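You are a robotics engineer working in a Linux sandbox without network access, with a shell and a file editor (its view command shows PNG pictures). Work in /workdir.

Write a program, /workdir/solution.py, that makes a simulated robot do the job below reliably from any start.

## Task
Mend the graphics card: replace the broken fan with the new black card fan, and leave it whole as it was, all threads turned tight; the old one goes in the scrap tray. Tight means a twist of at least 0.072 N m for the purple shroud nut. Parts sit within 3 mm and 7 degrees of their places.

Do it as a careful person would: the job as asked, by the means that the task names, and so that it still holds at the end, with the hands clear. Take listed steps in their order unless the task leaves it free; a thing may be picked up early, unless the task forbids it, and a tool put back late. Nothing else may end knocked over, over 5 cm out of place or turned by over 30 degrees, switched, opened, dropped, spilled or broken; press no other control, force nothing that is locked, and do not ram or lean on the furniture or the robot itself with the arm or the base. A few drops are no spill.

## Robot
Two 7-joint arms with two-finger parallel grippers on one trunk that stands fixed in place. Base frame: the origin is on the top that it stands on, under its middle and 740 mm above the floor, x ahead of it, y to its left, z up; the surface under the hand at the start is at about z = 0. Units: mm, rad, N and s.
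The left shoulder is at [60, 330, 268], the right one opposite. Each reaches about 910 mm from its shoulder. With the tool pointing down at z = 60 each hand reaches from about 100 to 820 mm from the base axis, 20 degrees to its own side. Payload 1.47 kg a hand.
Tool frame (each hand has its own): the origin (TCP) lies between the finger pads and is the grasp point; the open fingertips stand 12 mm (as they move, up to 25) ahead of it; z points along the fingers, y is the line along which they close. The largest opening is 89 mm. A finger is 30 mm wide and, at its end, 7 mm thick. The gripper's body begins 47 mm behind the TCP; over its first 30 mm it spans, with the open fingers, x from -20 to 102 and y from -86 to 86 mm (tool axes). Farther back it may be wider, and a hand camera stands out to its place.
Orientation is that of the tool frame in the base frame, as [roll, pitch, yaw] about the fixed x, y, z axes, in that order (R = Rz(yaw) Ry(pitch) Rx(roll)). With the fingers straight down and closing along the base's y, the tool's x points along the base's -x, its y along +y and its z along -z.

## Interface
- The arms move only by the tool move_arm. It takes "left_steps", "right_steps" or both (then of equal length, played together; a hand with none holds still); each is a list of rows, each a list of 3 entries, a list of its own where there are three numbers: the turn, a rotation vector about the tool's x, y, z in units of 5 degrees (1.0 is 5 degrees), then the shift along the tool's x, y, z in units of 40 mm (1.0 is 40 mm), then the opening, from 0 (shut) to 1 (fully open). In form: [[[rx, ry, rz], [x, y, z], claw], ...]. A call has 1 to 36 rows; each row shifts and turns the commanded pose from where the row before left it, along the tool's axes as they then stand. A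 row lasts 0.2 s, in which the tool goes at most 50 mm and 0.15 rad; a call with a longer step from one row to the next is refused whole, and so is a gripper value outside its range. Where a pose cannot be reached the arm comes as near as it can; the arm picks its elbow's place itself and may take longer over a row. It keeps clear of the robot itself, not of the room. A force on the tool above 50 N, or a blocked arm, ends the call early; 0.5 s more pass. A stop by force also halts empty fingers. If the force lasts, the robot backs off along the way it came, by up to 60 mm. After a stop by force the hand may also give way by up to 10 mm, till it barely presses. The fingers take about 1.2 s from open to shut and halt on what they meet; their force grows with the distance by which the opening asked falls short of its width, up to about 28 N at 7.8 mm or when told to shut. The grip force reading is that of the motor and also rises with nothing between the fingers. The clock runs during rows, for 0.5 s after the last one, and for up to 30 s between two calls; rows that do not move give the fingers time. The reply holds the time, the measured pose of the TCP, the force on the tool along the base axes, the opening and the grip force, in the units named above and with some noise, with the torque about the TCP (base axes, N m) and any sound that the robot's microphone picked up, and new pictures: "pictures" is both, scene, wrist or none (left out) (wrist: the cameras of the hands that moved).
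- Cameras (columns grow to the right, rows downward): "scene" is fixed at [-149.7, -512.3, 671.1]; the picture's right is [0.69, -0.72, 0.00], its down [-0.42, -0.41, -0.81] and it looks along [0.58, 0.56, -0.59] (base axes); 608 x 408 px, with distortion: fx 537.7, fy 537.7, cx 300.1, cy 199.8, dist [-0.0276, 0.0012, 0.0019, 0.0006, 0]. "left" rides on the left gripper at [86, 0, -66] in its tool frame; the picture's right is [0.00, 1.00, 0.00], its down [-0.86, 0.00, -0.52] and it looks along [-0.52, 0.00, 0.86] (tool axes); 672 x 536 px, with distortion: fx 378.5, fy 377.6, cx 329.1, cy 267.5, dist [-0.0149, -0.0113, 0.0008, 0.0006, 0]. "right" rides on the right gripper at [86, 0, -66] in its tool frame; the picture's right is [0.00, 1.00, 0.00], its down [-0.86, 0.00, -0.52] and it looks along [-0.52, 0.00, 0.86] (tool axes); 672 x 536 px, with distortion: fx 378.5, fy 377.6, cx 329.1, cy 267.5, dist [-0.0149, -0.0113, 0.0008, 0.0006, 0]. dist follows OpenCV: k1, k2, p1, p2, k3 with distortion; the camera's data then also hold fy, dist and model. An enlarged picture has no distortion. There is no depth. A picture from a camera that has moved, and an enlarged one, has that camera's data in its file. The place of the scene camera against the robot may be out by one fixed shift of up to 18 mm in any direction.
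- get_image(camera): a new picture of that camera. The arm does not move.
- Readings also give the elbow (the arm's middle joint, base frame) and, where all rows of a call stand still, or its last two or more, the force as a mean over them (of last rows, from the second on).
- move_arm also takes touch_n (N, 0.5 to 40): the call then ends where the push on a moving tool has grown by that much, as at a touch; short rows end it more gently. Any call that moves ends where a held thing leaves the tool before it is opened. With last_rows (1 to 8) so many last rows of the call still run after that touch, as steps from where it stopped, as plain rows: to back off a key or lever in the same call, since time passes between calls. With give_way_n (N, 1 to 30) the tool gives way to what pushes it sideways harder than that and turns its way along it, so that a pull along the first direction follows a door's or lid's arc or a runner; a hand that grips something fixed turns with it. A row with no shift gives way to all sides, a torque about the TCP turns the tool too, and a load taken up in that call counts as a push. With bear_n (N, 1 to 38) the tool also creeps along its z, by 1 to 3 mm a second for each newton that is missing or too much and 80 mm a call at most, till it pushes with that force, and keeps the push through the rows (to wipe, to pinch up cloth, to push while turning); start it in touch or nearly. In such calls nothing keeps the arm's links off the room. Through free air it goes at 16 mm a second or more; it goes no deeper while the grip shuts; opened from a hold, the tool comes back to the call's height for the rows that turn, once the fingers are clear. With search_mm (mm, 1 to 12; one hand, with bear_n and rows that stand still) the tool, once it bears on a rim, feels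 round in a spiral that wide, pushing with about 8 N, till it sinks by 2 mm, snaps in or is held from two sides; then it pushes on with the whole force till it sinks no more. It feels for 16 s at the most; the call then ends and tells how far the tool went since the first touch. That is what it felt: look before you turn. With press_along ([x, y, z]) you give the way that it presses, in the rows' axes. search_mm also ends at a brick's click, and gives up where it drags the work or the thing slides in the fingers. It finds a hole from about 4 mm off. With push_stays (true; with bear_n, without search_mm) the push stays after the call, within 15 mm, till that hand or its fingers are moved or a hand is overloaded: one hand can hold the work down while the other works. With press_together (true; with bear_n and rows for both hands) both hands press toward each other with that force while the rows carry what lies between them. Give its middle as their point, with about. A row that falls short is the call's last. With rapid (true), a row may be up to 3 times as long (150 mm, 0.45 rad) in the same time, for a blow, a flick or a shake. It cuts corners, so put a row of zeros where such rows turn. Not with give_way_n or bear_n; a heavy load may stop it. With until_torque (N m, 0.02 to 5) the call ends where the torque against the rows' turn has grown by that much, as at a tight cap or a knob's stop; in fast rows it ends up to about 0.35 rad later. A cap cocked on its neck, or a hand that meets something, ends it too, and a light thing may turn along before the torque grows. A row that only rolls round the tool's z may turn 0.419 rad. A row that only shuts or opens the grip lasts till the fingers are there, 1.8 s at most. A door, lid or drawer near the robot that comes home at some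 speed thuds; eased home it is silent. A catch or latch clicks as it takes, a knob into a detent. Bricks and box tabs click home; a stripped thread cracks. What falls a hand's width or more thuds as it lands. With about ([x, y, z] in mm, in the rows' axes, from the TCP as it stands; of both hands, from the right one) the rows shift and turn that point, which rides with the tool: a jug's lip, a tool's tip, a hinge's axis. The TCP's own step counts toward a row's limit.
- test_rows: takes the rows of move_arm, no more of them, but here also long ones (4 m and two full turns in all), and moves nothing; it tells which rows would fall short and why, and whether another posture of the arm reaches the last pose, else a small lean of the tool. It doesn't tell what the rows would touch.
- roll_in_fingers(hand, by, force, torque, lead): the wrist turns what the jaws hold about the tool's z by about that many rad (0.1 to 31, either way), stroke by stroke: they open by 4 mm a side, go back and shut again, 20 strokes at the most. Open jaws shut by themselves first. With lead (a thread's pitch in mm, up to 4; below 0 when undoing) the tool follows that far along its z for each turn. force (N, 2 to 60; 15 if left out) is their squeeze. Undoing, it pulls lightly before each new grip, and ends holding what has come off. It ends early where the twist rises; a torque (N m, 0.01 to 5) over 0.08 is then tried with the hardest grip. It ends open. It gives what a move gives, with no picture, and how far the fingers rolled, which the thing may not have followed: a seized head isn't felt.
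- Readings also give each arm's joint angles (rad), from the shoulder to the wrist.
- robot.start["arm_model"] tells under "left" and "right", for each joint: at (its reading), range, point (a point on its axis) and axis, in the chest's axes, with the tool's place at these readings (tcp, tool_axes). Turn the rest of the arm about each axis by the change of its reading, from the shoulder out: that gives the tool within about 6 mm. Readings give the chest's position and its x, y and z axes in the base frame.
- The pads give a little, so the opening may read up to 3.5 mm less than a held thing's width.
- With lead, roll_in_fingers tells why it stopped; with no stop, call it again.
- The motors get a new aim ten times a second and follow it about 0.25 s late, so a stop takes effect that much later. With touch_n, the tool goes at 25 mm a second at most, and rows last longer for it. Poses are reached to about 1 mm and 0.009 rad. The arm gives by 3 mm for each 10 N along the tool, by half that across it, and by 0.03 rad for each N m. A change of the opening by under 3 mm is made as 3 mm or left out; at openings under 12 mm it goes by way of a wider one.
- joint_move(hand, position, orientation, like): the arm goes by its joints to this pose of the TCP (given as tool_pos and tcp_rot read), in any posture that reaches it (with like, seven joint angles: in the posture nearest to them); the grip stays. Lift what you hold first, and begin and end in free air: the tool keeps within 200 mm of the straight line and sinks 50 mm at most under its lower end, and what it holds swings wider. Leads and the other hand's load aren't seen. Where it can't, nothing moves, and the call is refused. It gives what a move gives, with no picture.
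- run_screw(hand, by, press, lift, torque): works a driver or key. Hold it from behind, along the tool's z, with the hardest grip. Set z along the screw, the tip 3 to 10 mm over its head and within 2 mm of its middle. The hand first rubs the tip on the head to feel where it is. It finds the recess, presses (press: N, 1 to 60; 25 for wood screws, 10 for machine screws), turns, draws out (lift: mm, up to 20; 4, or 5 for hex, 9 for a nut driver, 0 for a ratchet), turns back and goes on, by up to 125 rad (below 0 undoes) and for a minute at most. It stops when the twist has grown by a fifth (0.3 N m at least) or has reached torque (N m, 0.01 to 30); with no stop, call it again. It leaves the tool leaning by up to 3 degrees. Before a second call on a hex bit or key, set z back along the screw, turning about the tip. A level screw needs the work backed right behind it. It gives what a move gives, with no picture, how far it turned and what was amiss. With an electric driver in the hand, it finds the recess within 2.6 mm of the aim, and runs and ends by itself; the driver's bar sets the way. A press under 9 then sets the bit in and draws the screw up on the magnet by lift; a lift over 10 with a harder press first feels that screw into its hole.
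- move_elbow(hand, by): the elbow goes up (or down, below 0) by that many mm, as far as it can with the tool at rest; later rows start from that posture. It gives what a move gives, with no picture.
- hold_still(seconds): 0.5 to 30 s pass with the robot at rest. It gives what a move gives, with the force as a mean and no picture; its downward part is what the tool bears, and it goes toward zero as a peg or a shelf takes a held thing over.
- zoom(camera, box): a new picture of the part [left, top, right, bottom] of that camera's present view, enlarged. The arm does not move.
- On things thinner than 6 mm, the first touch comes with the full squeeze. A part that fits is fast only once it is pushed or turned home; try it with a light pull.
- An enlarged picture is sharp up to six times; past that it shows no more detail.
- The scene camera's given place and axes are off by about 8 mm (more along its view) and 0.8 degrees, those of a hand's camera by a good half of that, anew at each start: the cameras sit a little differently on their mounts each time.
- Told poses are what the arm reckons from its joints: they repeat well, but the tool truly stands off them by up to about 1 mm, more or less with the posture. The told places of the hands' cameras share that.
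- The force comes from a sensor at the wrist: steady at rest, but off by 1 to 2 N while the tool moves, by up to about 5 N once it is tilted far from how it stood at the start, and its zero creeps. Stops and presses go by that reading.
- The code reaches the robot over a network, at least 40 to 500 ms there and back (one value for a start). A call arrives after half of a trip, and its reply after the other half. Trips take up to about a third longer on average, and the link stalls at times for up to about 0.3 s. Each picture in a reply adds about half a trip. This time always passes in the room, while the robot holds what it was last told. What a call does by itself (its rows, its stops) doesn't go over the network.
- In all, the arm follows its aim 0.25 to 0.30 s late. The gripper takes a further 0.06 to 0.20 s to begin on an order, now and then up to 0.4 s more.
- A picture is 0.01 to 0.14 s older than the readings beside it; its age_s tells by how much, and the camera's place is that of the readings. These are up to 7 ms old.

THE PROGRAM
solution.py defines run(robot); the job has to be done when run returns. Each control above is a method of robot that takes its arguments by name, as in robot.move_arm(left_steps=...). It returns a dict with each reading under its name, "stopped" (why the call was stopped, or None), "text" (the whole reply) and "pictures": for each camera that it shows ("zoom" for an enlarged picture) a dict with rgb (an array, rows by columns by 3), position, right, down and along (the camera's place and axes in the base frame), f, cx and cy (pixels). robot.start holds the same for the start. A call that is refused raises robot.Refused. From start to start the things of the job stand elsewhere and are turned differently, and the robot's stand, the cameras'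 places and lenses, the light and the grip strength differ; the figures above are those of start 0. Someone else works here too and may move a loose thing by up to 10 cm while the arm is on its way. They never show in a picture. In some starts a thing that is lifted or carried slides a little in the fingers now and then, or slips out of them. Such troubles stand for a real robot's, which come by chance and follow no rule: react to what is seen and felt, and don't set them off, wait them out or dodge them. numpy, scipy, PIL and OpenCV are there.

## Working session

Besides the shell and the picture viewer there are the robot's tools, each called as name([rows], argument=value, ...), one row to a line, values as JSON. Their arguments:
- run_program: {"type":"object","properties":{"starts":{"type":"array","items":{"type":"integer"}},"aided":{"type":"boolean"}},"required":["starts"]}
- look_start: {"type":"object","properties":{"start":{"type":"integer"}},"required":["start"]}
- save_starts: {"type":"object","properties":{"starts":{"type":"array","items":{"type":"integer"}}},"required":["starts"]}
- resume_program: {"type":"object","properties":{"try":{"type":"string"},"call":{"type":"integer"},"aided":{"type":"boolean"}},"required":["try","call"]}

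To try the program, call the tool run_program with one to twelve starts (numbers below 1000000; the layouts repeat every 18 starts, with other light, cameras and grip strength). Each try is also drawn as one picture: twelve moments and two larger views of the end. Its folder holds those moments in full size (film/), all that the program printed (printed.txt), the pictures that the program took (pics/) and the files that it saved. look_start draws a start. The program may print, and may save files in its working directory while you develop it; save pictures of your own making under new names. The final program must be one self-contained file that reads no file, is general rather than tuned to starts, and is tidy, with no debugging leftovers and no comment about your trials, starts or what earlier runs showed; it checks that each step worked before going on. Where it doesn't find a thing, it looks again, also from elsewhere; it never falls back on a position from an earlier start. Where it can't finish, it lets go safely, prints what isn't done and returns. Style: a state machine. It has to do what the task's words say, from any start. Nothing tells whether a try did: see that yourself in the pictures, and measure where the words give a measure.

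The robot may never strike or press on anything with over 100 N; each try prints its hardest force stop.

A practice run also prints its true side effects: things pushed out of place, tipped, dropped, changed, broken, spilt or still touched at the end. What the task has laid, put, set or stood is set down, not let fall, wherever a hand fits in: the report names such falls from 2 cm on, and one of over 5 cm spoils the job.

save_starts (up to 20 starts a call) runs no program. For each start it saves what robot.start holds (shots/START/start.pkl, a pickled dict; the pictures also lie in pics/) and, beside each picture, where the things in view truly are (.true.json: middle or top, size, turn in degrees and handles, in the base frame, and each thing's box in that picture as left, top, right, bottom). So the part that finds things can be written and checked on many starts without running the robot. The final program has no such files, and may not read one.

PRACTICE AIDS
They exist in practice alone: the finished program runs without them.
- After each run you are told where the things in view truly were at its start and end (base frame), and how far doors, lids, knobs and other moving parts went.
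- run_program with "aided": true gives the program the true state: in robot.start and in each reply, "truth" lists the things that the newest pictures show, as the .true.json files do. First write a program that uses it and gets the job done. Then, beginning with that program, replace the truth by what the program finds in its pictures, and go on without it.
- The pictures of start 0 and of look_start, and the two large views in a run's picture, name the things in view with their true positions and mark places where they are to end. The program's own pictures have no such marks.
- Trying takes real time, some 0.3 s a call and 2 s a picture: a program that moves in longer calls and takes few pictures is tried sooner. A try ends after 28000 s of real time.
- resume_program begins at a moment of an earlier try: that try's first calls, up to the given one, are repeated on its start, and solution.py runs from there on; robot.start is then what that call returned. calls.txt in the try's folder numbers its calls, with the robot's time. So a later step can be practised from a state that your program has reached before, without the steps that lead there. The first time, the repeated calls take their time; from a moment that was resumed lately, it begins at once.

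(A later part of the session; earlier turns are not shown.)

```bash
cd /workdir && cat src/c_see.py src/d_parts.py
```

```text
# ---------------------------------------------------------------- pictures

TABLE_COLOUR = np.array([0.81, 1.0, 1.19])


def purple(rgb):
    return np.minimum(rgb[..., 0], rgb[..., 2]) - rgb[..., 1]


def red(rgb):
    return rgb[..., 0] - rgb[..., 1:].max(-1)


def warm(rgb):
    return rgb[..., 0] - rgb[..., 2]


def pale(rgb):
    return rgb.min(-1)


def dark(rgb):
    return -pale(rgb)


def share(tint, rgb):
    """A tint's strength, whatever the light."""
    return tint(rgb) / (rgb.mean(-1) + 0.15)


class View:
    """A white-balanced picture with its camera's pose and lens."""

    def __init__(self, picture, mount, gains):
        self.told = pose_of(picture['position'])
        self.told[:3, :3] = np.array([picture['right'], picture['down'], picture['along']]).T
        self.stand(self.told @ mount)
        self.focal = np.array([picture['f'], picture.get('fy', picture['f'])])
        self.middle = np.array([picture['cx'], picture['cy']])
        self.lens = np.array(picture.get('dist', np.zeros(5)), float)
        self.rgb = cv2.GaussianBlur((picture['rgb'] * gains).astype(np.float32), (0, 0), 0.8)
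        self.size = np.array(self.rgb.shape[1::-1])

    def stand(self, pose):
        self.pose, self.eye = pose, pose[:3, 3]

    def project(self, points):
        seen = (np.asarray(points, float) - self.eye) @ self.pose[:3, :3]
        x, y = np.moveaxis(np.clip(seen[..., :2] / np.maximum(seen[..., 2:], 1e-3), -1.25, 1.25), -1, 0)
        k1, k2, p1, p2, k3 = self.lens
        square = x * x + y * y
        bulge = 1 + square * (k1 + square * (k2 + square * k3))
        return self.middle + self.focal * np.stack([x * bulge + 2 * p1 * x * y + p2 * (square + 2 * x * x),
                                                    y * bulge + 2 * p2 * x * y + p1 * (square + 2 * y * y)], -1)

    def locate(self, pixels, height):
        """The points at a height that the pixels show."""
        flat = (np.asarray(pixels, float).reshape(-1, 1, 2) - self.middle) / self.focal
        flat = cv2.undistortPoints(flat, np.eye(3), self.lens)[:, 0]
        rays = np.c_[flat, np.ones(len(flat))] @ self.pose[:3, :3].T
        return self.eye + rays * ((height - self.eye[2]) / rays[:, 2])[:, None]

    def shows(self, pixels, margin=0):
        return ((pixels >= margin) & (pixels <= self.size - 1 - margin)).all(-1)

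    def colours(self, pixels):
        return cv2.remap(self.rgb, pixels.astype(np.float32), None, cv2.INTER_LINEAR, borderMode=cv2.BORDER_REPLICATE)


def find_outlines(view, mask, height):
    """The outlines of a mask's patches, laid on the plane at a height."""
    mask = cv2.morphologyEx(mask.astype(np.uint8), cv2.MORPH_OPEN, np.ones((2, 2), np.uint8))
    contours = cv2.findContours(mask, cv2.RETR_EXTERNAL, cv2.CHAIN_APPROX_NONE)[0]
    return [view.locate(contour, height)[:, :2].astype(np.float32) for contour in contours if len(contour) > 10]


def find_blobs(view, tint, level, height, smallest, largest):
    """Middles of the compact patches of a tint, with an area in a range of square mm."""
    blobs = []
    for outline in find_outlines(view, share(tint, view.rgb) > level, height):
        moments = cv2.moments(cv2.convexHull(outline))
        area = moments['m00']
        if smallest < area < largest and area > 1.7 * cv2.minEnclosingCircle(outline)[1] ** 2:
            blobs.append(np.array([moments['m10'] / area, moments['m01'] / area, height]))
    return blobs


# ---------------------------------------------------------------- outlines, and fitting them to pictures

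Shape = namedtuple('Shape', 'edges tint contrast')
Fit = namedtuple('Fit', 'pose support')


def circle(x, y, radius, count=32):
    """Points and outward normals of a disc's edge, or of a hole's for a radius below zero."""
    angles = np.arange(count) * 2 * PI / count
    ways = np.c_[np.cos(angles), np.sin(angles)]
    return [x, y] + abs(radius) * ways, np.sign(radius) * ways


def oblong(half_x, half_y, corner, step=3.0):
    points, normals = [], []
    for normal, out, along in (([1, 0], half_x, half_y), ([0, 1], half_y, half_x)):
        for sign, run in product((1, -1), np.linspace(corner - along, along - corner, int(2 * along / step))):
            points.append(sign * out * np.array(normal) + run * np.array(normal[::-1]))
            normals.append(sign * np.array(normal))
    return np.array(points), np.array(normals, float)


def rim(outline, top, foot, eye):
    """Silhouette of an upright wall: its foot where the wall faces the eye, else its top edge."""
    points, normals = outline
    heights = np.where(((eye[:2] - points) * normals).sum(1) > 0, foot, top)
    normals = np.c_[normals, np.zeros(len(points))]
    return np.stack([np.c_[points, heights], normals, np.cross(UP, normals)], 1)[np.isfinite(heights)]


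def post(x, y, radius, top, foot, eye, count=8):
    """The two side lines of an upright cylinder."""
    toward = eye[:2] - [x, y]
    if length(toward) < 0.2 * (eye[2] - top):
        return np.zeros((0, 3, 3))
    lines = []
    for sign, height in product((1, -1), np.linspace(foot, top, count)):
        angle = np.arctan2(toward[1], toward[0]) + sign * np.arccos(radius / length(toward))
        normal = np.array([np.cos(angle), np.sin(angle), 0.0])
        lines.append([[x, y, height] + radius * normal, normal, UP])
    return np.array(lines)


def find_edges(view, shape, pose, reach):
    """How far out the picture's edges lie from the shape's, and how that changes with the pose."""
    points, normals, tangents = np.moveaxis(shape.edges(apply(np.linalg.inv(pose), view.eye)), 1, 0)

    def pixels(shift=0.0):
        return view.project(apply(pose, points + shift))

    here = pixels()
    across = (pixels(0.1 * tangents) - here)[:, ::-1] * [1, -1]
    across *= np.sign((across * (pixels(0.1 * normals) - here)).sum(1))[:, None] / (length(across)[:, None] + 1e-9)
    scale = view.focal[0] / ((apply(pose, points) - view.eye) @ view.pose[:3, 2])
    width = max(0.25, reach / 8, 1.5 / scale.mean())
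    offsets = np.linspace(-reach, reach, 33)
    ahead, behind = (view.colours(here[:, None] + (scale[:, None] * across)[:, None] * (offsets + side)[:, None])
                     for side in (width, -width))
    light = (ahead + behind).mean((1, 2))[:, None] / 2 + 0.15
    drop = ndimage.gaussian_filter1d((shape.tint(behind) - shape.tint(ahead)) / light, 1.0, axis=1, mode='nearest')
    rows, best = np.arange(len(points)), (drop * np.exp(-0.5 * (offsets / reach) ** 2)).argmax(1)
    near = abs(offsets - offsets[best][:, None]) < 1.6 * width
    peak = np.maximum(drop - 0.6 * drop[rows, best][:, None], 0) * near + 1e-9 * near
    found = (drop[rows, best] > shape.contrast) & (best % 32 > 0)
    moves = list(np.eye(3)) + [np.cross(axis, points) for axis in np.eye(3)]
    slopes = np.stack([((pixels(1e-3 * move) - here) * across).sum(1) * 1e3 / scale for move in moves], 1)
    shown = view.shows(here, 2)
    return np.where(found, peak @ offsets / peak.sum(1), np.inf)[shown], slopes[shown]


def fit(views, shapes, pose, freedom, reach=3.0):
    """Fit outlines to the views. Freedom is how far the pose may be out along its own six axes."""
    prior, moved = 1 / np.maximum(freedom, 1e-6) ** 2, np.zeros(6)
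    for reach in np.geomspace(reach, 0.8, 5):
        misses, slopes = map(np.concatenate, zip(*(find_edges(view, shape, pose, reach) for view, shape in product(views, shapes))))
        found, count = np.isfinite(misses), len(misses)
        misses, slopes, change = misses[found], slopes[found], np.zeros(6)
        for spread in np.geomspace(reach, reach / 4, 8):
            weights = 4.0 / (1 + ((misses - slopes @ change) / spread) ** 2) ** 2
            change = np.linalg.solve(slopes.T * weights @ slopes + np.diag(prior), slopes.T * weights @ misses - prior * moved)
        pose, moved = nudged(pose, change), moved + change
    return Fit(pose, (abs(misses - slopes @ change) < 0.35).sum() / max(count, 10))


# ---------------------------------------------------------------- the parts
# A loose part's frame lies in the middle of its top face; the card's lies on the table under its middle.

STUDS = [(-21.0, -76.0), (21.0, -76.0), (21.0, 76.0), (-21.0, 76.0)]
SEAT_Y = 36.0
FAN_TOP, PLATE_TOP, STUD_TOP, NUT_TOP = 42.0, 45.0, 54.0, 58.5
FAN_MARKS = [(-20.0, -20.0), (20.0, -20.0), (20.0, 20.0), (-20.0, 20.0)]
HUB_DEPTH = 0.9


def nut_edges(eye):
    return np.concatenate([rim(circle(0, 0, 7.8), 0, -10.3, eye), rim(circle(0, 0, -2.32, 24), 0, 0, eye),
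                           post(0, 0, 7.95, -1, -9, eye, 4)])


def held_nut_edges(eye):
    edges = np.concatenate([rim(circle(0, 0, 7.8, 48), 0, np.nan, eye), rim(circle(0, 0, 7.05, 48), np.nan, -12.4, eye)])
    return edges[abs(edges[:, 0, 1]) < 4.5]


def bore_edges(eye):
    return rim(circle(0, 0, -2.32, 24), 0, 0, eye)


def shroud_edges(eye):
    holes = [rim(circle(0, y, -23.0), 0, np.nan, eye) for y in (-SEAT_Y, SEAT_Y)]
    holes += [rim(circle(x, y, -2.7, 12), 0, 0, eye) for x, y in STUDS]
    return np.concatenate(holes + [rim(oblong(29, 84, 2, 5.0), 0, np.nan, eye)])


def tray_edges(eye):
    return rim(oblong(55, 60, 3), 0, -24, eye)


def hub_edges(eye):
    return rim(circle(0, 0, 7.8), -HUB_DEPTH, -HUB_DEPTH, eye)


def mark_edges(eye):
    return np.concatenate([rim(circle(x, y, -1.55, 12), 0, 0, eye) for x, y in FAN_MARKS])


def standoff_edges(eye):
    corners, lines = circle(0, 0, 4.04, 6)[0][:, ::-1], []
    for stud, sign in product(STUDS, (1, -1)):
        toward = np.r_[eye[:2] - stud, 0]
        normal = sign * np.cross(UP, toward) / length(toward)
        corner = stud + corners[(corners @ normal[:2]).argmax()]
        if length(toward) > 0.2 * eye[2]:
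            lines += [[[*corner, height], normal, UP] for height in np.linspace(28, FAN_TOP - 1, 12)]
    return np.reshape(lines, (-1, 3, 3))


def stud_edges(eye):
    return np.concatenate([post(0, 0, 2.0, -1.5, -7.5, eye), rim(circle(0, 0, 2.0, 16), -0.8, np.nan, eye)])


KNURL = Shape(nut_edges, purple, 0.04)
HELD_KNURL = Shape(held_nut_edges, dark, 0.15)
BORE = Shape(bore_edges, pale, 0.06)
PLATE = Shape(shroud_edges, pale, 0.12)
WALLS = Shape(tray_edges, red, 0.2)
HUB = Shape(hub_edges, red, 0.15)
MARKS = Shape(mark_edges, pale, 0.1)
STANDOFFS = Shape(standoff_edges, warm, 0.1)
STUD = Shape(stud_edges, dark, 0.1)


def spot_nuts(view, height):
    return [pose_of(blob + 4 * UP) for blob in find_blobs(view, purple, 0.12, height - 4, 110, 600)]


def spot_shrouds(view, height):
    """Pairs of fan holes in a pale plate."""
    mask = (pale(view.rgb) > 1.05).astype(np.uint8)
    holes = []
    for contour in cv2.findContours(1 - mask, cv2.RETR_LIST, cv2.CHAIN_APPROX_NONE)[0]:
        if len(contour) > 40:
            middle, sizes, _ = cv2.fitEllipse(cv2.convexHull(view.locate(contour, height)[:, :2].astype(np.float32)).repeat(5, 0))
            if 34 < min(sizes) and max(sizes) < 60:
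                holes.append(np.array([*middle, height]))
    return [pose_of((a + b) / 2, np.arctan2(*(b - a)[1::-1]) + PI / 2)
            for a, b in combinations(holes, 2) if 56 < length(b - a) < 90]


def spot_fans(view, height):
    """Squares of four ring marks."""
    middle, steps = view.locate(view.size / 2, height)[0], np.arange(-130, 130, 1 / 3)
    grid = middle + np.stack([*np.meshgrid(steps, steps), np.zeros((len(steps),) * 2)], -1)
    pixels = view.project(grid)
    top = pale(view.colours(pixels)) + 0.1
    core = cv2.GaussianBlur(top, (0, 0), 1.5)
    ring = np.min([ndimage.shift(core, way, order=0, mode='nearest') for way in circle(0, 0, 6.3, 16)[0]], 0)
    score = ndimage.uniform_filter(ring / core, 3) * view.shows(pixels, 3)
    peaks = np.argwhere((score == ndimage.maximum_filter(score, 13)) & (score > 1.1))
    peaks = tuple(peaks[np.argsort(-score[tuple(peaks.T)])[:40]].T)
    marks, pixels, squares = grid[peaks], pixels[peaks], {}
    for a, b in combinations(range(len(marks)), 2):
        middle, arm = (marks[a] + marks[b]) / 2, np.cross(UP, marks[b] - marks[a]) / 2
        gaps = length(marks - [[middle - arm], [middle + arm]])
        if 21 < length(arm) < 37 and gaps.min(1).max() < 7:
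            corners = [a, gaps[0].argmin(), b, gaps[1].argmin()]
            squares[frozenset(corners)] = corners, pose_of(middle, np.arctan2(arm[1], arm[0]) - 0.75 * PI)
    fans, model = [], np.c_[FAN_MARKS, np.zeros(4)]
    for corners, guess in squares.values():
        best = least_squares(lambda change: (view.project(apply(nudged(guess, change), model)) - pixels[corners]).ravel(),
                             np.zeros(6), x_scale=[30, 30, 30, 1, 1, 1])
        if abs(best.fun).max() < 0.5 * view.focal[0] / length(view.eye - guess[:3, 3]):
            fans.append(nudged(guess, best.x))
    return fans


def colour_round(view, pose, radius):
    """The median colour on a circle about a part's middle."""
    points = np.c_[circle(0, 0, radius, 24)[0], np.zeros(24)]
    return np.median(view.colours(view.project(apply(pose, points))[None])[0], 0)


def spot_black_fans(view, height):
    return [fan for fan in spot_fans(view, height) if share(red, colour_round(view, fan, 4)) > 0.35]


def spot_red_hubs(view, height):
    """From afar, where its marks do not show, a black fan is a red disc in a dark ring."""
    discs = [pose_of(blob + HUB_DEPTH * UP) for blob in find_blobs(view, red, 0.3, height - HUB_DEPTH, 110, 330)]
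    return [disc for disc in discs if colour_round(view, disc, 22).mean() < 0.6]


def spot_broken_fans(view, height):
    hubs = [(fan, colour_round(view, fan, 4)) for fan in spot_fans(view, height)]
    return [fan for fan, hub in hubs if share(red, hub) < 0.35 and share(warm, hub) > 0.1]


def spot_trays(view, height):
    trays = []
    for outline in find_outlines(view, share(red, view.rgb) > 0.3, height):
        middle, sizes, angle = cv2.minAreaRect(outline)
        if 95 < min(sizes) and max(sizes) < 150:
            trays.append(pose_of([*middle, height], np.radians(angle) + PI / 2 * (sizes[0] > sizes[1])))
    return trays


def spot_cards(view):
    """Four nuts in an oblong round one red hub; the card's y axis points to that hub."""
    nuts = [nut[:3, 3] * [1, 1, 0] for nut in spot_nuts(view, NUT_TOP)]
    diagonals = [(a, b) for a, b in combinations(nuts, 2) if abs(length(b - a) - 2 * length(STUDS[0])) < 10]
    hubs, cards = find_blobs(view, red, 0.3, FAN_TOP, 110, 330), []
    for (a, b), (c, d) in combinations(diagonals, 2):
        along = max(b - a + d - c, b - a + c - d, key=length)
        if length(a + b - c - d) < 12 and abs(min(length(a - c), length(a - d)) - 2 * STUDS[1][0]) < 7:
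            ways = [pose_of((a + b + c + d) / 4, np.arctan2(along[1], along[0]) + turn) for turn in (PI / 2, -PI / 2)]
            ways = [way for way in ways if any(length(hub - apply(way, [0, SEAT_Y, FAN_TOP])) < 10 for hub in hubs)]
            cards += ways * (len(ways) == 1)
    return cards


@dataclass(frozen=True, eq=False)
class Kind:
    half: tuple                 # half its sizes, seen from above
    height: float = 0.0
    period: float = 0.0         # the turn after which it looks the same; 0 if round
    spot: object = None         # finds it roughly in a view
    shapes: tuple = ()
    held_shapes: tuple = ()     # what shows of it between the fingers
    slack: float = 0.0          # how far off a fit of the shapes may begin
    freedom: tuple = (5, 5, 5, 0.1, 0.1, 0.1)
    look: float = 95.0          # how far over its top the TCP is to see all of it
    depth: float = 0.0          # how far under its top the fingertips take it
    reach: float = 0.0          # how far ahead of the TCP they then are
    width: float = 0.0
    gap: float = FULL_OPENING


NUT = Kind((8, 8), 13.5, 0.0, spot_nuts, (KNURL,), (HELD_KNURL, BORE), 3.0, (20, 20, 0, 0, 0, 0),
           depth=10.8, reach=25.3, width=15.7, gap=26.0)
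SHROUD = Kind((29, 84), 10.0, PI, spot_shrouds, (PLATE,), (PLATE,), 7.0, depth=-1.7, reach=25.3, width=12.0, gap=34.0)
BLACK_FAN = Kind((25, 25), 12.0, PI / 2, spot_black_fans, (MARKS, HUB), (MARKS, HUB), 1.2,
                 depth=8.5, reach=23.0, width=50.1, gap=64.0)
BROKEN_FAN = replace(BLACK_FAN, spot=spot_broken_fans, shapes=(MARKS,), held_shapes=(MARKS,))
TRAY = Kind((55, 60), 24.0, PI, spot_trays, (WALLS,), (), 8.0, (20, 20, 0, 0, 0, 0.3), look=190.0, depth=-190.0)
STANDOFF = Kind((4, 4))


class Part:
    def __init__(self, name, kind, pose):
        self.name, self.kind, self.pose, self.lost = name, kind, pose, False
        self.turned = 0.0

    def face(self, heading):
        """Describe the part with its x axis toward a heading, and keep count of how far that is from its own."""
        before, self.pose = self.pose, turned_to(self.pose, heading, self.kind.period)
        self.turned += yaw_of(np.linalg.inv(before) @ self.pose)

    @property
    def place(self):
        return self.pose[:3, 3]

    def distance(self, points):
        """How far points lie beside the part, seen from above."""
        local = apply(np.linalg.inv(levelled(self.pose, 0)), points)[..., :2]
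        return length(np.maximum(abs(local) - self.kind.half, 0))

    def miss(self, goal):
        """How far the part's worst corner lies from where it would be at a pose."""
        corners = [(x, y, 0) for x, y in product(*np.outer(self.kind.half, (1, -1)))]
        return length(apply(turned_to(self.pose, yaw_of(goal), self.kind.period), corners) - apply(goal, corners)).max()
```

```bash
cd /workdir && cat src/e_bench.py dev/common.py dev/mk.sh tmp/lib.py tmp/ed.py tmp/stat.py
```

```text
# ---------------------------------------------------------------- the bench

OUTLOOKS = [(300, -100, PI), (330, -330, -PI / 2), (330, -100, 0.0), (280, 60, PI / 2)]
OUTLOOK_HEIGHT = 400.0
CAMERA_DOWN = 0.54


class Table:
    """Where the table is bare, and a guess of how high things stand elsewhere: the wider, the higher."""

    STEP = 5.0
    CORNER = np.array([-200.0, -700.0])

    def __init__(self, views):
        self.cells = np.dstack([self.CORNER + self.STEP * np.indices((200, 240)).transpose(1, 2, 0), np.zeros((200, 240))])
        bare = False
        for view in views:
            pixels = view.project(self.cells)
            colours = view.colours(pixels)
            bare |= view.shows(pixels) & (share(warm, colours) < -0.18) & (share(purple, colours) < 0) & (pale(colours) > 0.35)
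        self.rooms = self.STEP * ndimage.distance_transform_edt(bare)
        self.heights = 3 * self.STEP * ndimage.distance_transform_edt(~bare)

    def cap(self, pose, half, height):
        """Take note that the thing in an oblong is no higher than this."""
        inside = (abs(apply(np.linalg.inv(pose), self.cells)[..., :2]) < np.add(half, 20)).all(-1)
        self.heights[inside] = np.minimum(self.heights[inside], height)

    def block(self, place, radius):
        """Take note that there is no room round a place."""
        self.rooms = np.minimum(self.rooms, np.maximum(length(self.cells[..., :2] - place[:2]) - radius, 0))

    def sample(self, layer, points):
        cells = ((points[..., :2] - self.CORNER) / self.STEP).reshape(-1, 2)
        return ndimage.map_coordinates(layer, cells.T, order=1).reshape(points.shape[:-1])

    def room(self, points):
        return self.sample(self.rooms, points)

    def height(self, points):
        return self.sample(self.heights, points)


class Bench:
    """The robot's hands and eye, and what is known of the table."""

    def __init__(self, robot):
        self.robot, self.reply = robot, robot.start
        self.arm, self.idle = Arm(self, 'right'), Arm(self, 'left')
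        self.mount, self.gains = np.eye(4), np.ones(3) / 128
        self.views, self.table = [], None
        self.lens = robot.start['pictures']['right']
        self.camera = np.linalg.inv(self.arm.pose) @ View(self.lens, self.mount, self.gains).told

    def look(self):
        return View(self.robot.get_image(camera='right')['pictures']['right'], self.mount, self.gains)

    def zoom(self, point, radius):
        """An enlarged view of a point's surroundings."""
        seen = apply(np.linalg.inv(self.arm.pose @ self.camera @ self.mount), point)
        size = np.array(self.lens['rgb'].shape[1::-1])
        half = np.clip(radius * self.lens['f'] / seen[2], 45, size[1] / 2 - 1) * size / size[1]
        middle = np.clip([self.lens['cx'], self.lens['cy']] + self.lens['f'] * seen[:2] / seen[2], half, size - half)
        box = np.r_[middle - half, middle + half].round().astype(int).tolist()
        return View(self.robot.zoom(camera='right', box=box)['pictures']['zoom'], self.mount, self.gains)

    def go_aloft(self, spot):
        """Go to a spot high above all things, with the fingers out of the camera's way."""
        arm = self.arm
        if arm.spot.z < OUTLOOK_HEIGHT - 1:
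            arm.go(arm.spot.at(OUTLOOK_HEIGHT))
        arm.jump(spot)
        arm.go(FULL_OPENING, rest=2)

    def survey(self):
        """Look straight down on the table from all round."""
        self.views = []
        for x, y, heading in OUTLOOKS:
            self.go_aloft(self.arm.facing([x, y, OUTLOOK_HEIGHT], heading, CAMERA_DOWN))
            picture = self.robot.get_image(camera='right')['pictures']['right']
            if self.table is None and not self.views:
                self.gains = TABLE_COLOUR / np.median(picture['rgb'][:330].reshape(-1, 3), 0)
            self.views.append(View(picture, self.mount, self.gains))

    def chart(self):
        for view in self.views:
            view.stand(view.told @ self.mount)
        self.table = Table(self.views)

    def calibrate(self, hub):
        """Find how the camera truly sits on the hand, from views of a fan's hub from all round."""
        arm, sights = self.arm, []
        middle = arm.bearing(hub)
        for turn, ahead, aside, above in ((2.3, 0, 0, 150), (2.3, 80, 0, 90), (2.3, 0, 0, 55), (0.8, 0, 70, 70), (0.8, 0, 0, 55),
                                          (-0.8, 0, -70, 70), (-0.8, 0, 0, 55), (-2.3, 0, 0, 55), (-2.3, 0, 0, 150)):
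            spot = Spot(*(hub + above * UP), middle + turn)
            arm.go(spot.shifted(-spot.pose[:3, :2] @ [ahead, aside]), rest=2)
            view = self.zoom(hub, 35 if len(sights) < 2 else 22)
            blobs = find_blobs(view, red, 0.3, hub[2], 120, 300)
            if not blobs:
                continue
            guess = min(blobs, key=lambda blob: length(blob - hub))
            found = fit([view], [HUB], pose_of(guess + HUB_DEPTH * UP), [20, 20, 20, 0, 0, 0])
            if found.support > 0.7:
                sights.append((view, view.project(apply(found.pose, -HUB_DEPTH * UP))))
                self.mount, hub, scatter = solve_mount(sights, hub)
        if len(sights) < 7 or scatter > 0.5:
            raise Setback('the camera could not be calibrated')
        note('mount', self.mount[:3, 3], 'scatter', scatter, len(sights))


def solve_mount(sights, guess):
    def misses(unknown):
        mount, hub, gaps = nudged(np.eye(4), unknown[:6]), guess + [*unknown[6:], 0], []
        for view, pixel in sights:
            view.stand(view.told @ mount)
            gaps.append((view.project(hub) - pixel) * length(hub - view.eye) / view.focal[0])
        return np.r_[np.concatenate(gaps), 0.1 * unknown / scales]

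    scales = np.array([6, 6, 6, 0.01, 0.01, 0.01, 10, 10])
    best = least_squares(misses, np.zeros(8), x_scale=scales)
    return nudged(np.eye(4), best.x[:6]), guess + [*best.x[6:], 0], best.fun[:-8].std()


import pickle, os, sys, traceback, copyreg, io, zlib
np.set_printoptions(precision=2, suppress=True, linewidth=220)
LOG = open('log.txt', 'w')
TRACE = open('trace.txt', 'w')
DEV = {'calls': 0}
RESUME = None
def note(*items):
    def show(item):
        if isinstance(item, np.ndarray): return '[' + ' '.join('%.2f' % x for x in item.ravel()) + ']'
        return '%.3f' % item if isinstance(item, (float, np.floating)) else str(item)
    print('  ', DEV['calls'], *map(show, items), file=LOG, flush=True)
def disturbed(goal, what):
    return goal
class Spy:
    def __init__(self, robot):
        self.__dict__.update(real=robot, start=robot.start, Refused=robot.Refused)
    def __getattr__(self, name):
        def call(**kw):
            DEV['calls'] += 1
            r = getattr(self.real, name)(**kw)
            if r.get('stopped') and (not any(k in kw for k in ('touch_n', 'until_torque')) or 'left the' in r['stopped']): note('STOP', r['stopped'][:110], r.get('right_tool_pos'))
            if r.get('pictures'): DEV['pic'] = DEV.get('pic', 0) + 1
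            if 'right_elbow' in r and name != 'zoom': _print(DEV['calls'], name, r['clock'], r['right_tool_pos'], r['right_joint angles'], r['right_elbow'], r['right_opening'], r.get('right_mean force', r['right_contact_force']), r['right_moment'], file=TRACE, flush=True)
            for l in r['text'].split('\n'):
                if 'sound' in l: note('SOUND', l)
            return r
        return call
class Saver(pickle.Pickler):
    def persistent_id(self, o):
        if isinstance(o, Spy): return 'ROBOT'
        if isinstance(o, type) and globals().get(getattr(o, '__name__', '')) is o: return o.__name__
        if isinstance(o, Kind): return [k for k, v in globals().items() if v is o][0]
        if isinstance(o, View): return 'NONE'
class Loader(pickle.Unpickler):
    def persistent_load(self, k): return DEV['robot'] if k == 'ROBOT' else None if k == 'NONE' else globals()[k]
def checkpoint(repair, state):
    print(f'== {state.__name__} turn {repair.turn} call {DEV["calls"]} t {repair.bench.reply["clock"]}', file=LOG, flush=True)
    b = repair.bench; lens = b.lens; b.lens = dict(lens, rgb=np.zeros_like(lens['rgb'])); reply = b.reply; b.reply = None
    f = io.BytesIO(); Saver(f).dump((repair, state.__name__)); b.lens, b.reply = lens, reply
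    open(f'cp{DEV["calls"]}.pkl', 'wb').write(zlib.compress(f.getvalue(), 1))
def restore(robot, path):
    DEV['robot'] = robot; DEV['calls'] = int(os.path.basename(path)[2:-4])
    repair, name = Loader(io.BytesIO(zlib.decompress(open(path, 'rb').read()))).load()
    repair.bench.reply = robot.start; repair.bench.views = []
    return repair, getattr(repair, name)
_print = print
def print(*a, **k):
    _print(*a, **k)
    if 'file' not in k: _print('!!', DEV['calls'], *a, file=LOG, flush=True)
_run = run
def run(robot):
    try:
        if RESUME:
            repair, state = restore(Spy(robot), RESUME); repair.run(state)
        else: _run(Spy(robot))
    except Exception as e:
        traceback.print_exc(file=LOG); print('EXCEPTION', repr(e)[:200])
    LOG.close()
FITS = []
_view_init = View.__init__
def _tagged(self, picture, mount, gains):
    _view_init(self, picture, mount, gains); self.tag = DEV.get('pic', 0); DEV['cal'] = (mount, gains)
View.__init__ = _tagged
_fit = fit
def fit(views, shapes, pose, freedom, reach=3.0):
    found = _fit(views, shapes, pose, freedom, reach)
    names = [[k for k, v in globals().items() if v is s][0] for s in shapes]
    with open('fits.pkl', 'ab') as f: pickle.dump(dict(call=DEV['calls'], pics=[v.tag for v in views], cal=DEV['cal'], shapes=names, pose=pose, freedom=freedom, reach=reach, found=found.pose, support=found.support, by=sys._getframe(1).f_code.co_name, up=sys._getframe(2).f_code.co_name), f)
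    return found
# usage: mk.sh [experiment|-] [try call]
cd /workdir; cat src/[a-g]_*.py dev/common.py > solution.py
[ -n "$1" ] && [ "$1" != - ] && cat dev/$1.py >> solution.py
[ -n "$2" ] && echo "RESUME = '/workdir/runs/$2/cp$3.pkl'" >> solution.py
python -m py_compile solution.py
import pickle,json,glob,sys
from PIL import Image
for f in ('a_head','b_arm','c_see','d_parts'): exec(open(f'/workdir/src/{f}.py').read())
np.set_printoptions(precision=2,suppress=True,linewidth=200)
def load(p):
    d=json.load(open(p+'.json')); d['rgb']=np.array(Image.open(p+'.png').convert('RGB')); return d
def draw(view,items,k=1,crop=None):
    im=np.clip(view.rgb*150,0,255).astype(np.uint8); im=cv2.resize(im,None,fx=k,fy=k,interpolation=cv2.INTER_CUBIC)
    for shape,pose in items:
        for u in view.project(apply(pose,shape.edges(apply(np.linalg.inv(pose),view.eye))[:,0])):
            cv2.circle(im,tuple(int(round(a)) for a in (u+.5)*k-.5),1,(0,255,0),-1)
    return im
def sheet(ims,cols,out='/workdir/tmp/a.png',scale=1):
    h=max(i.shape[0] for i in ims); w=max(i.shape[1] for i in ims)
    W=np.zeros((h*-(-len(ims)//cols),w*cols,3),np.uint8)
    for k,i in enumerate(ims): W[k//cols*h:k//cols*h+i.shape[0],k%cols*w:k%cols*w+i.shape[1]]=i
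    if scale!=1: W=cv2.resize(W,None,fx=scale,fy=scale,interpolation=cv2.INTER_AREA)
    Image.fromarray(W).save(out)
import zlib,io,os
def cal_of(run):
    class Any:
        def __init__(s,*a,**k): pass
    class Ld(pickle.Unpickler):
        def persistent_load(s,k): return None if k in('ROBOT','NONE') else globals().get(k,Any)
    f=max(glob.glob(f'/workdir/runs/{run}/cp*.pkl'),key=lambda p:int(os.path.basename(p)[2:-4]))
    r,_=Ld(io.BytesIO(zlib.decompress(open(f,'rb').read()))).load(); return r.bench.mount,r.bench.gains
def pics_of(run): return sorted((p[:-4] for p in glob.glob(f'/workdir/runs/{run}/pics/*.png') if not os.path.basename(p).startswith('000')),key=lambda p:int(os.path.basename(p).split('_')[0]))
def fits_of(run):
    f=open(f'/workdir/runs/{run}/fits.pkl','rb'); out=[]; P=pics_of(run)
    while 1:
        try: r=pickle.load(f)
        except EOFError: return out
        r['files']=[P[k-1] for k in r['pics']]; r['run']=run; out.append(r)
def views_of(r): return [View(load(p),*r['cal']) for p in r['files']]
def shapes_of(r): return [globals()[n] for n in r['shapes']]
def rv(p): return Rotation.from_matrix(p[:3,:3]).as_rotvec()
def sub(f,a,b):
    f='/workdir/'+f; s=open(f).read(); assert s.count(a)==1,(f,a,s.count(a)); open(f,'w').write(s.replace(a,b))
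def between(f,a,b,new):
    f='/workdir/'+f; s=open(f).read(); assert s.count(a)==1,(f,a,s.count(a)); i=s.index(a); j=s.index(b,i+len(a)); open(f,'w').write(s[:i]+new+s[j:])
A,B,C,D,E,F,G=['src/'+n+'.py' for n in 'a_head b_arm c_see d_parts e_bench f_hand g_job'.split()]
import sys,re,glob,os,numpy as np
for d in sorted(glob.glob(f'/workdir/runs/{sys.argv[1]}_start*'),key=lambda d:int(d.split('start')[1])):
    log=open(d+'/log.txt').read(); L=[l for l in open(d+'/trace.txt')]
    E=np.array([[int(l.split()[0])]+eval(re.findall(r'\[[^]]*\]',l)[2]) for l in L]); E=E[E[:,0]>3]
    m=re.search(r'card \[(\S+) (\S+) \S+\] \S+ tray',log); cy=float(m[2]) if m else 0
    k=E[:,2].argmin(); s=int(d.split('start')[1])
    def mn(p): 
        v=[float(x) for x in re.findall(p,log)]; return '%.2f'%min(v) if v else '-'
    def mx(p): 
        v=[float(x) for x in re.findall(p,log)]; return '%.2f'%max(v) if v else '-'
    print(s,'L%d'%(s%18),'wall %.0f@%d'%(E[k,2]-cy+520,E[k,0]),'minz %.0f'%E[:,3].min(),'scat',mx(r'scatter (\S+)'),'tug',mn(r'tug \d+ (\S+)'),'stud',mn(r'on stud .* support (\S+)'),'card',mn(r'card .* support (\S+)'),'hand',mn(r'slid .* support (\S+)'),'felt',log.count(' felt '),'miss',*[x[:3] for x in re.findall(r'miss (\d\.\d+)',log)],'!!',log.count('!!')-1)
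```

```bash
cd /workdir && cat src/f_hand.py
```

```text
# ---------------------------------------------------------------- finding, taking and putting parts

TRAVEL_HEIGHT = 105.0
CARRY_CLEARANCE = 66.0
LEANS = [0.0, -0.2, 0.2, -0.35, 0.35, -0.5, 0.5]
IN_HAND = (2, 0.5, 1.5, 0.01, 0.1, 0.02)
GOOD_SUPPORT = 0.55


def hand_points(gap):
    """Points of the fingertips, the linkages and the camera, with some air round them, in the tool frame."""
    tips = product((-14, 0, 14), (-gap / 2 - 9, gap / 2 + 9), [22])
    links = product((-25, 25), (-gap / 2 - 50, gap / 2 + 50), [-50])
    return np.array([*tips, *links, *product((80, 112), (-22, 22), [-48])], float)


class Hand:
    """Handles loose parts with the working arm."""

    def __init__(self, bench):
        self.bench, self.arm = bench, bench.arm
        self.parts = []
        self.held = self.grip = self.spot = None

    def others(self, part):
        return [other for other in self.parts if other is not part and other is not self.held and not other.lost]

    def clash(self, points, part=None):
        """How deep points lie in what stands on the table, in all, leaving out one part."""
        heights = self.bench.table.height(points)
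        for other in self.others(part):
            heights = np.where(other.distance(points) < 4, np.maximum(heights, other.place[2]), heights)
        return np.maximum(heights - points[..., 2], 0).sum()

    def grasp(self, kind, pose, heading, lean):
        """The spot at which the fingers take a part."""
        spot = self.arm.facing(pose[:3, 3] + (15 * abs(np.sin(lean)) - kind.depth) * UP, heading, lean)
        return spot.shifted(-kind.reach * spot.pose[:3, 2])

    def hover(self, kind, spot):
        """The spot over a grasp from which the camera sees the whole part."""
        return spot.at(spot.z + kind.depth - kind.reach + kind.look)

    def route(self, spot, level=TRAVEL_HEIGHT):
        """The lowest way to a spot on which the hand is clear of all that stands on the table."""
        arm, points = self.arm, hand_points(self.arm.gap)
        for level in np.arange(level, OUTLOOK_HEIGHT, 40):
            ends = [end.at(max(level, arm.spot.z, spot.z)) for end in (arm.spot, spot)]
            if not self.clash(np.array([apply(Spot(*step).pose, points) for step in np.linspace(*ends, 20)])):
                break
        return arm.route(spot, level)

    def travel(self, spot, gap):
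        """Go to a spot with an empty hand, in legs short enough for the elbow not to stray."""
        arm = self.arm
        level = max(step.z for step in self.route(spot))
        way = np.subtract(spot, arm.spot)
        for stop in np.linspace(arm.spot, spot, int(max(length(way[:2]) / 200, abs(way[3]) / 2.4)) + 2)[1:-1]:
            arm.go(gap, *arm.route(Spot(*stop).at(level), level))
            arm.straighten()
        arm.go(gap, *arm.route(spot, level), rest=2)
        arm.straighten()

    def stance(self, part):
        """The most upright grasp that is within reach and keeps the hand clear of other things."""
        arm, kind, options = self.arm, part.kind, []
        middle, yaw = arm.bearing(part.place), yaw_of(part.pose)
        for heading, lean in product(np.arange(yaw, yaw + 6.2, kind.period or PI / 6), LEANS):
            spot = self.grasp(kind, part.pose, heading, lean)
            if abs(spot.heading - middle) < WRIST_RANGE:
                clash = self.clash(apply(spot.pose, hand_points(kind.gap)), part)
                options.append((clash + arm.cramp(spot) + 100 * abs(lean) + abs(spot.heading - middle), spot))
        return next((spot for _, spot in sorted(options) if arm.reaches(*self.route(self.hover(kind, spot)), spot)), None)

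    def sightings(self, part, near, radius, guesses=()):
        """Poses of parts of this kind round a place that are not known to be others, the nearest first."""
        kind, view = part.kind, self.bench.zoom(near, radius)
        spotted = sorted(kind.spot(view, near[2]), key=lambda guess: length(guess[:3, 3] - near))
        for guess in [*spotted[:4], *guesses]:
            pose, support = fit([view], kind.shapes, guess, kind.freedom, kind.slack)
            note('sight', part.name, pose[:3, 3], 'off', (pose - part.pose)[:3, 3], 'tilt', tilt_of(pose), 'support', support)
            known = any(other.kind is kind and length(other.place - pose[:3, 3]) < 12 for other in self.others(part))
            if support > GOOD_SUPPORT and -4 < pose[2, 3] - kind.height < 65 and not known:
                yield turned_to(pose, yaw_of(part.pose), kind.period)

    def examine(self, part):
        """Go over where a part was last seen; tells whether it is there."""
        kind = part.kind
        for _ in range(3):
            self.spot = self.stance(part)
            if self.spot is None:
                return False
            self.travel(self.hover(kind, self.spot), kind.gap)
            pose = next(self.sightings(part, part.place, max(kind.half) * 1.3 + 15, [part.pose]), None)
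            if pose is None:
                return False
            moved, part.pose = max(length(pose[:3, 3] - part.place), part.miss(pose) / 2 * bool(kind.period)), pose
            if moved < 8:
                return True
        return False

    def search(self, part):
        """Look round where a part was last, from several sides, till two views agree on where it is."""
        arm, bench, kind = self.arm, self.bench, part.kind
        middle, seen = part.place * [1, 1, 0], []
        tiles = middle + sorted(product((-110, 0, 110), (-110, 0, 110), [kind.height]), key=length)
        for turn in (0.0, 1.2, -1.2, 2.4, -2.4):
            spot = arm.facing(middle + OUTLOOK_HEIGHT * UP, arm.bearing(middle) + turn, 0.1)
            try:
                bench.go_aloft(arm.facing(apply(spot.pose, [150, 0, 0]) * [1, 1, 0] + OUTLOOK_HEIGHT * UP, spot.heading, spot.lean))
            except bench.robot.Refused:
                continue
            earlier = list(seen)
            for near in earlier + list(tiles):
                for pose in self.sightings(part, near, 60 + 1.2 * max(kind.half)):
                    if bench.table.height(pose[:3, 3]) < 45:
                        if any(length(pose[:3, 3] - place) < 15 for place in earlier):
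                            part.pose = pose
                            return True
                        seen.append(pose[:3, 3])
        return False

    def find(self, part):
        """End over a part with its pose known."""
        if part.lost or not self.examine(part):
            part.lost = True
            if not (self.search(part) and self.examine(part)):
                raise Setback(f'the {part.name} was not found')
        part.lost = False

    def reach_down(self, spot, part):
        if self.arm.move(spot, stride=5, touch_n=4, rest=1):
            raise Setback(f'the fingers met something by the {part.name}')

    def take(self, part):
        """Take the part that has just been found."""
        pose = turned_to(part.pose, self.spot.heading, part.kind.period)
        self.reach_down(self.grasp(part.kind, pose, yaw_of(pose), self.spot.lean), part)
        self.arm.go(0, rest=1)
        self.hold(part)

    def hold(self, part):
        """Take note of the part between the shut fingers, which centre it and square it up."""
        arm = self.arm
        if abs(arm.opening - part.kind.width) > 2:
            raise Setback(f'the fingers missed the {part.name}')
        part.face(arm.spot.heading)
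        grip = np.linalg.inv(arm.pose) @ part.pose
        self.held, self.grip = part, pose_of(grip[:3, 3] * [1, 0, 1])
        self.grip[:3, :3] = Rotation.from_euler('xy', [PI, np.arctan2(-grip[2, 0], grip[0, 0])]).as_matrix()
        note('grip', grip[:3, 3], 'opening', arm.opening)

    def check_hold(self):
        part = self.held
        part.pose = self.arm.pose @ self.grip
        if abs(self.arm.opening - part.kind.width) > 2.5 or 'left the tool' in (self.bench.reply['stopped'] or ''):
            self.held, part.lost = None, True
            raise Setback(f'the {part.name} slipped out of the fingers')

    def check_grip(self):
        """Look how the held part sits in the fingers."""
        part = self.held
        pose, support = fit([self.bench.zoom(part.place, 1.2 * max(part.kind.half) + 6)], part.kind.held_shapes, part.pose, IN_HAND)
        change = np.linalg.inv(part.pose) @ pose
        note('slid', part.name, change[:3, 3], Rotation.from_matrix(change[:3, :3]).as_rotvec(), 'support', support)
        if support < GOOD_SUPPORT:
            raise Setback(f'the {part.name} has shifted in the fingers')
        part.pose, self.grip = pose, np.linalg.inv(self.arm.pose) @ pose

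    def spot_for(self, goal):
        """The spot that brings the held part to a pose."""
        tool = goal @ np.linalg.inv(self.grip)
        return self.arm.facing(tool[:3, 3], yaw_of(tool), np.arcsin(tool[2, 0]))

    def can_put(self, goal):
        spot = self.spot_for(goal)
        within_range = abs(spot.heading - self.arm.bearing(spot)) < WRIST_RANGE
        return within_range and self.arm.reaches(*self.route(spot.at(spot.z + CARRY_CLEARANCE)), spot)

    def carry(self, goal):
        """Bring the held part over a pose."""
        arm, spot = self.arm, self.spot_for(goal)
        level = spot.z - goal[2, 3] + self.held.kind.height + CARRY_CLEARANCE
        try:
            arm.go(arm.spot.at(max(level, arm.spot.z)), stride=10)
            arm.go(*self.route(spot.at(level), level), stride=25, rest=2)
        finally:
            self.check_hold()

    def lower(self, goal, slow=6.0):
        """Lower the held part to a pose, slowly at the end; tells how far above it the part came to rest."""
        arm, spot = self.arm, self.spot_for(goal)
        arm.move(spot.at(arm.spot.z))
        self.check_hold()
        stopped = arm.move(spot.at(spot.z + slow), stride=5, touch_n=4)
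        self.check_hold()
        if not stopped:
            arm.move(spot.at(spot.z - 6), stride=1.5, touch_n=2.5, rest=2)
            self.check_hold()
        note('lowered', self.held.place - goal[:3, 3], arm.force)
        return self.held.place[2] - goal[2, 3]

    def set_down(self, goal):
        self.carry(goal)
        if self.lower(goal) > 8:
            raise Setback(f'something is in the way of the {self.held.name}')
        self.release()

    def insert(self, goal, slow, tolerance):
        """Lower the held part into its seat, feel round for it if the part rests on the rim, and let go."""
        arm = self.arm
        if self.lower(goal, slow) > tolerance:
            spot = arm.spot
            arm.move(spot, bear_n=6, search_mm=3, press_along=(-UP @ spot.pose[:3, :3]).tolist())
            self.check_hold()
            note('felt', self.held.place - goal[:3, 3], arm.force, self.bench.reply['stopped'])
            if self.held.place[2] - goal[2, 3] > tolerance:
                raise Setback(f'the {self.held.name} does not go into its place')
            arm.go(spot.at(arm.spot.z))
            self.check_hold()
        self.release()

    def release(self):
        gap, self.held = self.held.kind.gap, None
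        self.arm.go(gap, rest=1)
        self.rise()

    def rise(self):
        self.arm.go(self.arm.spot.at(max(TRAVEL_HEIGHT, self.arm.spot.z)), stride=20)
```

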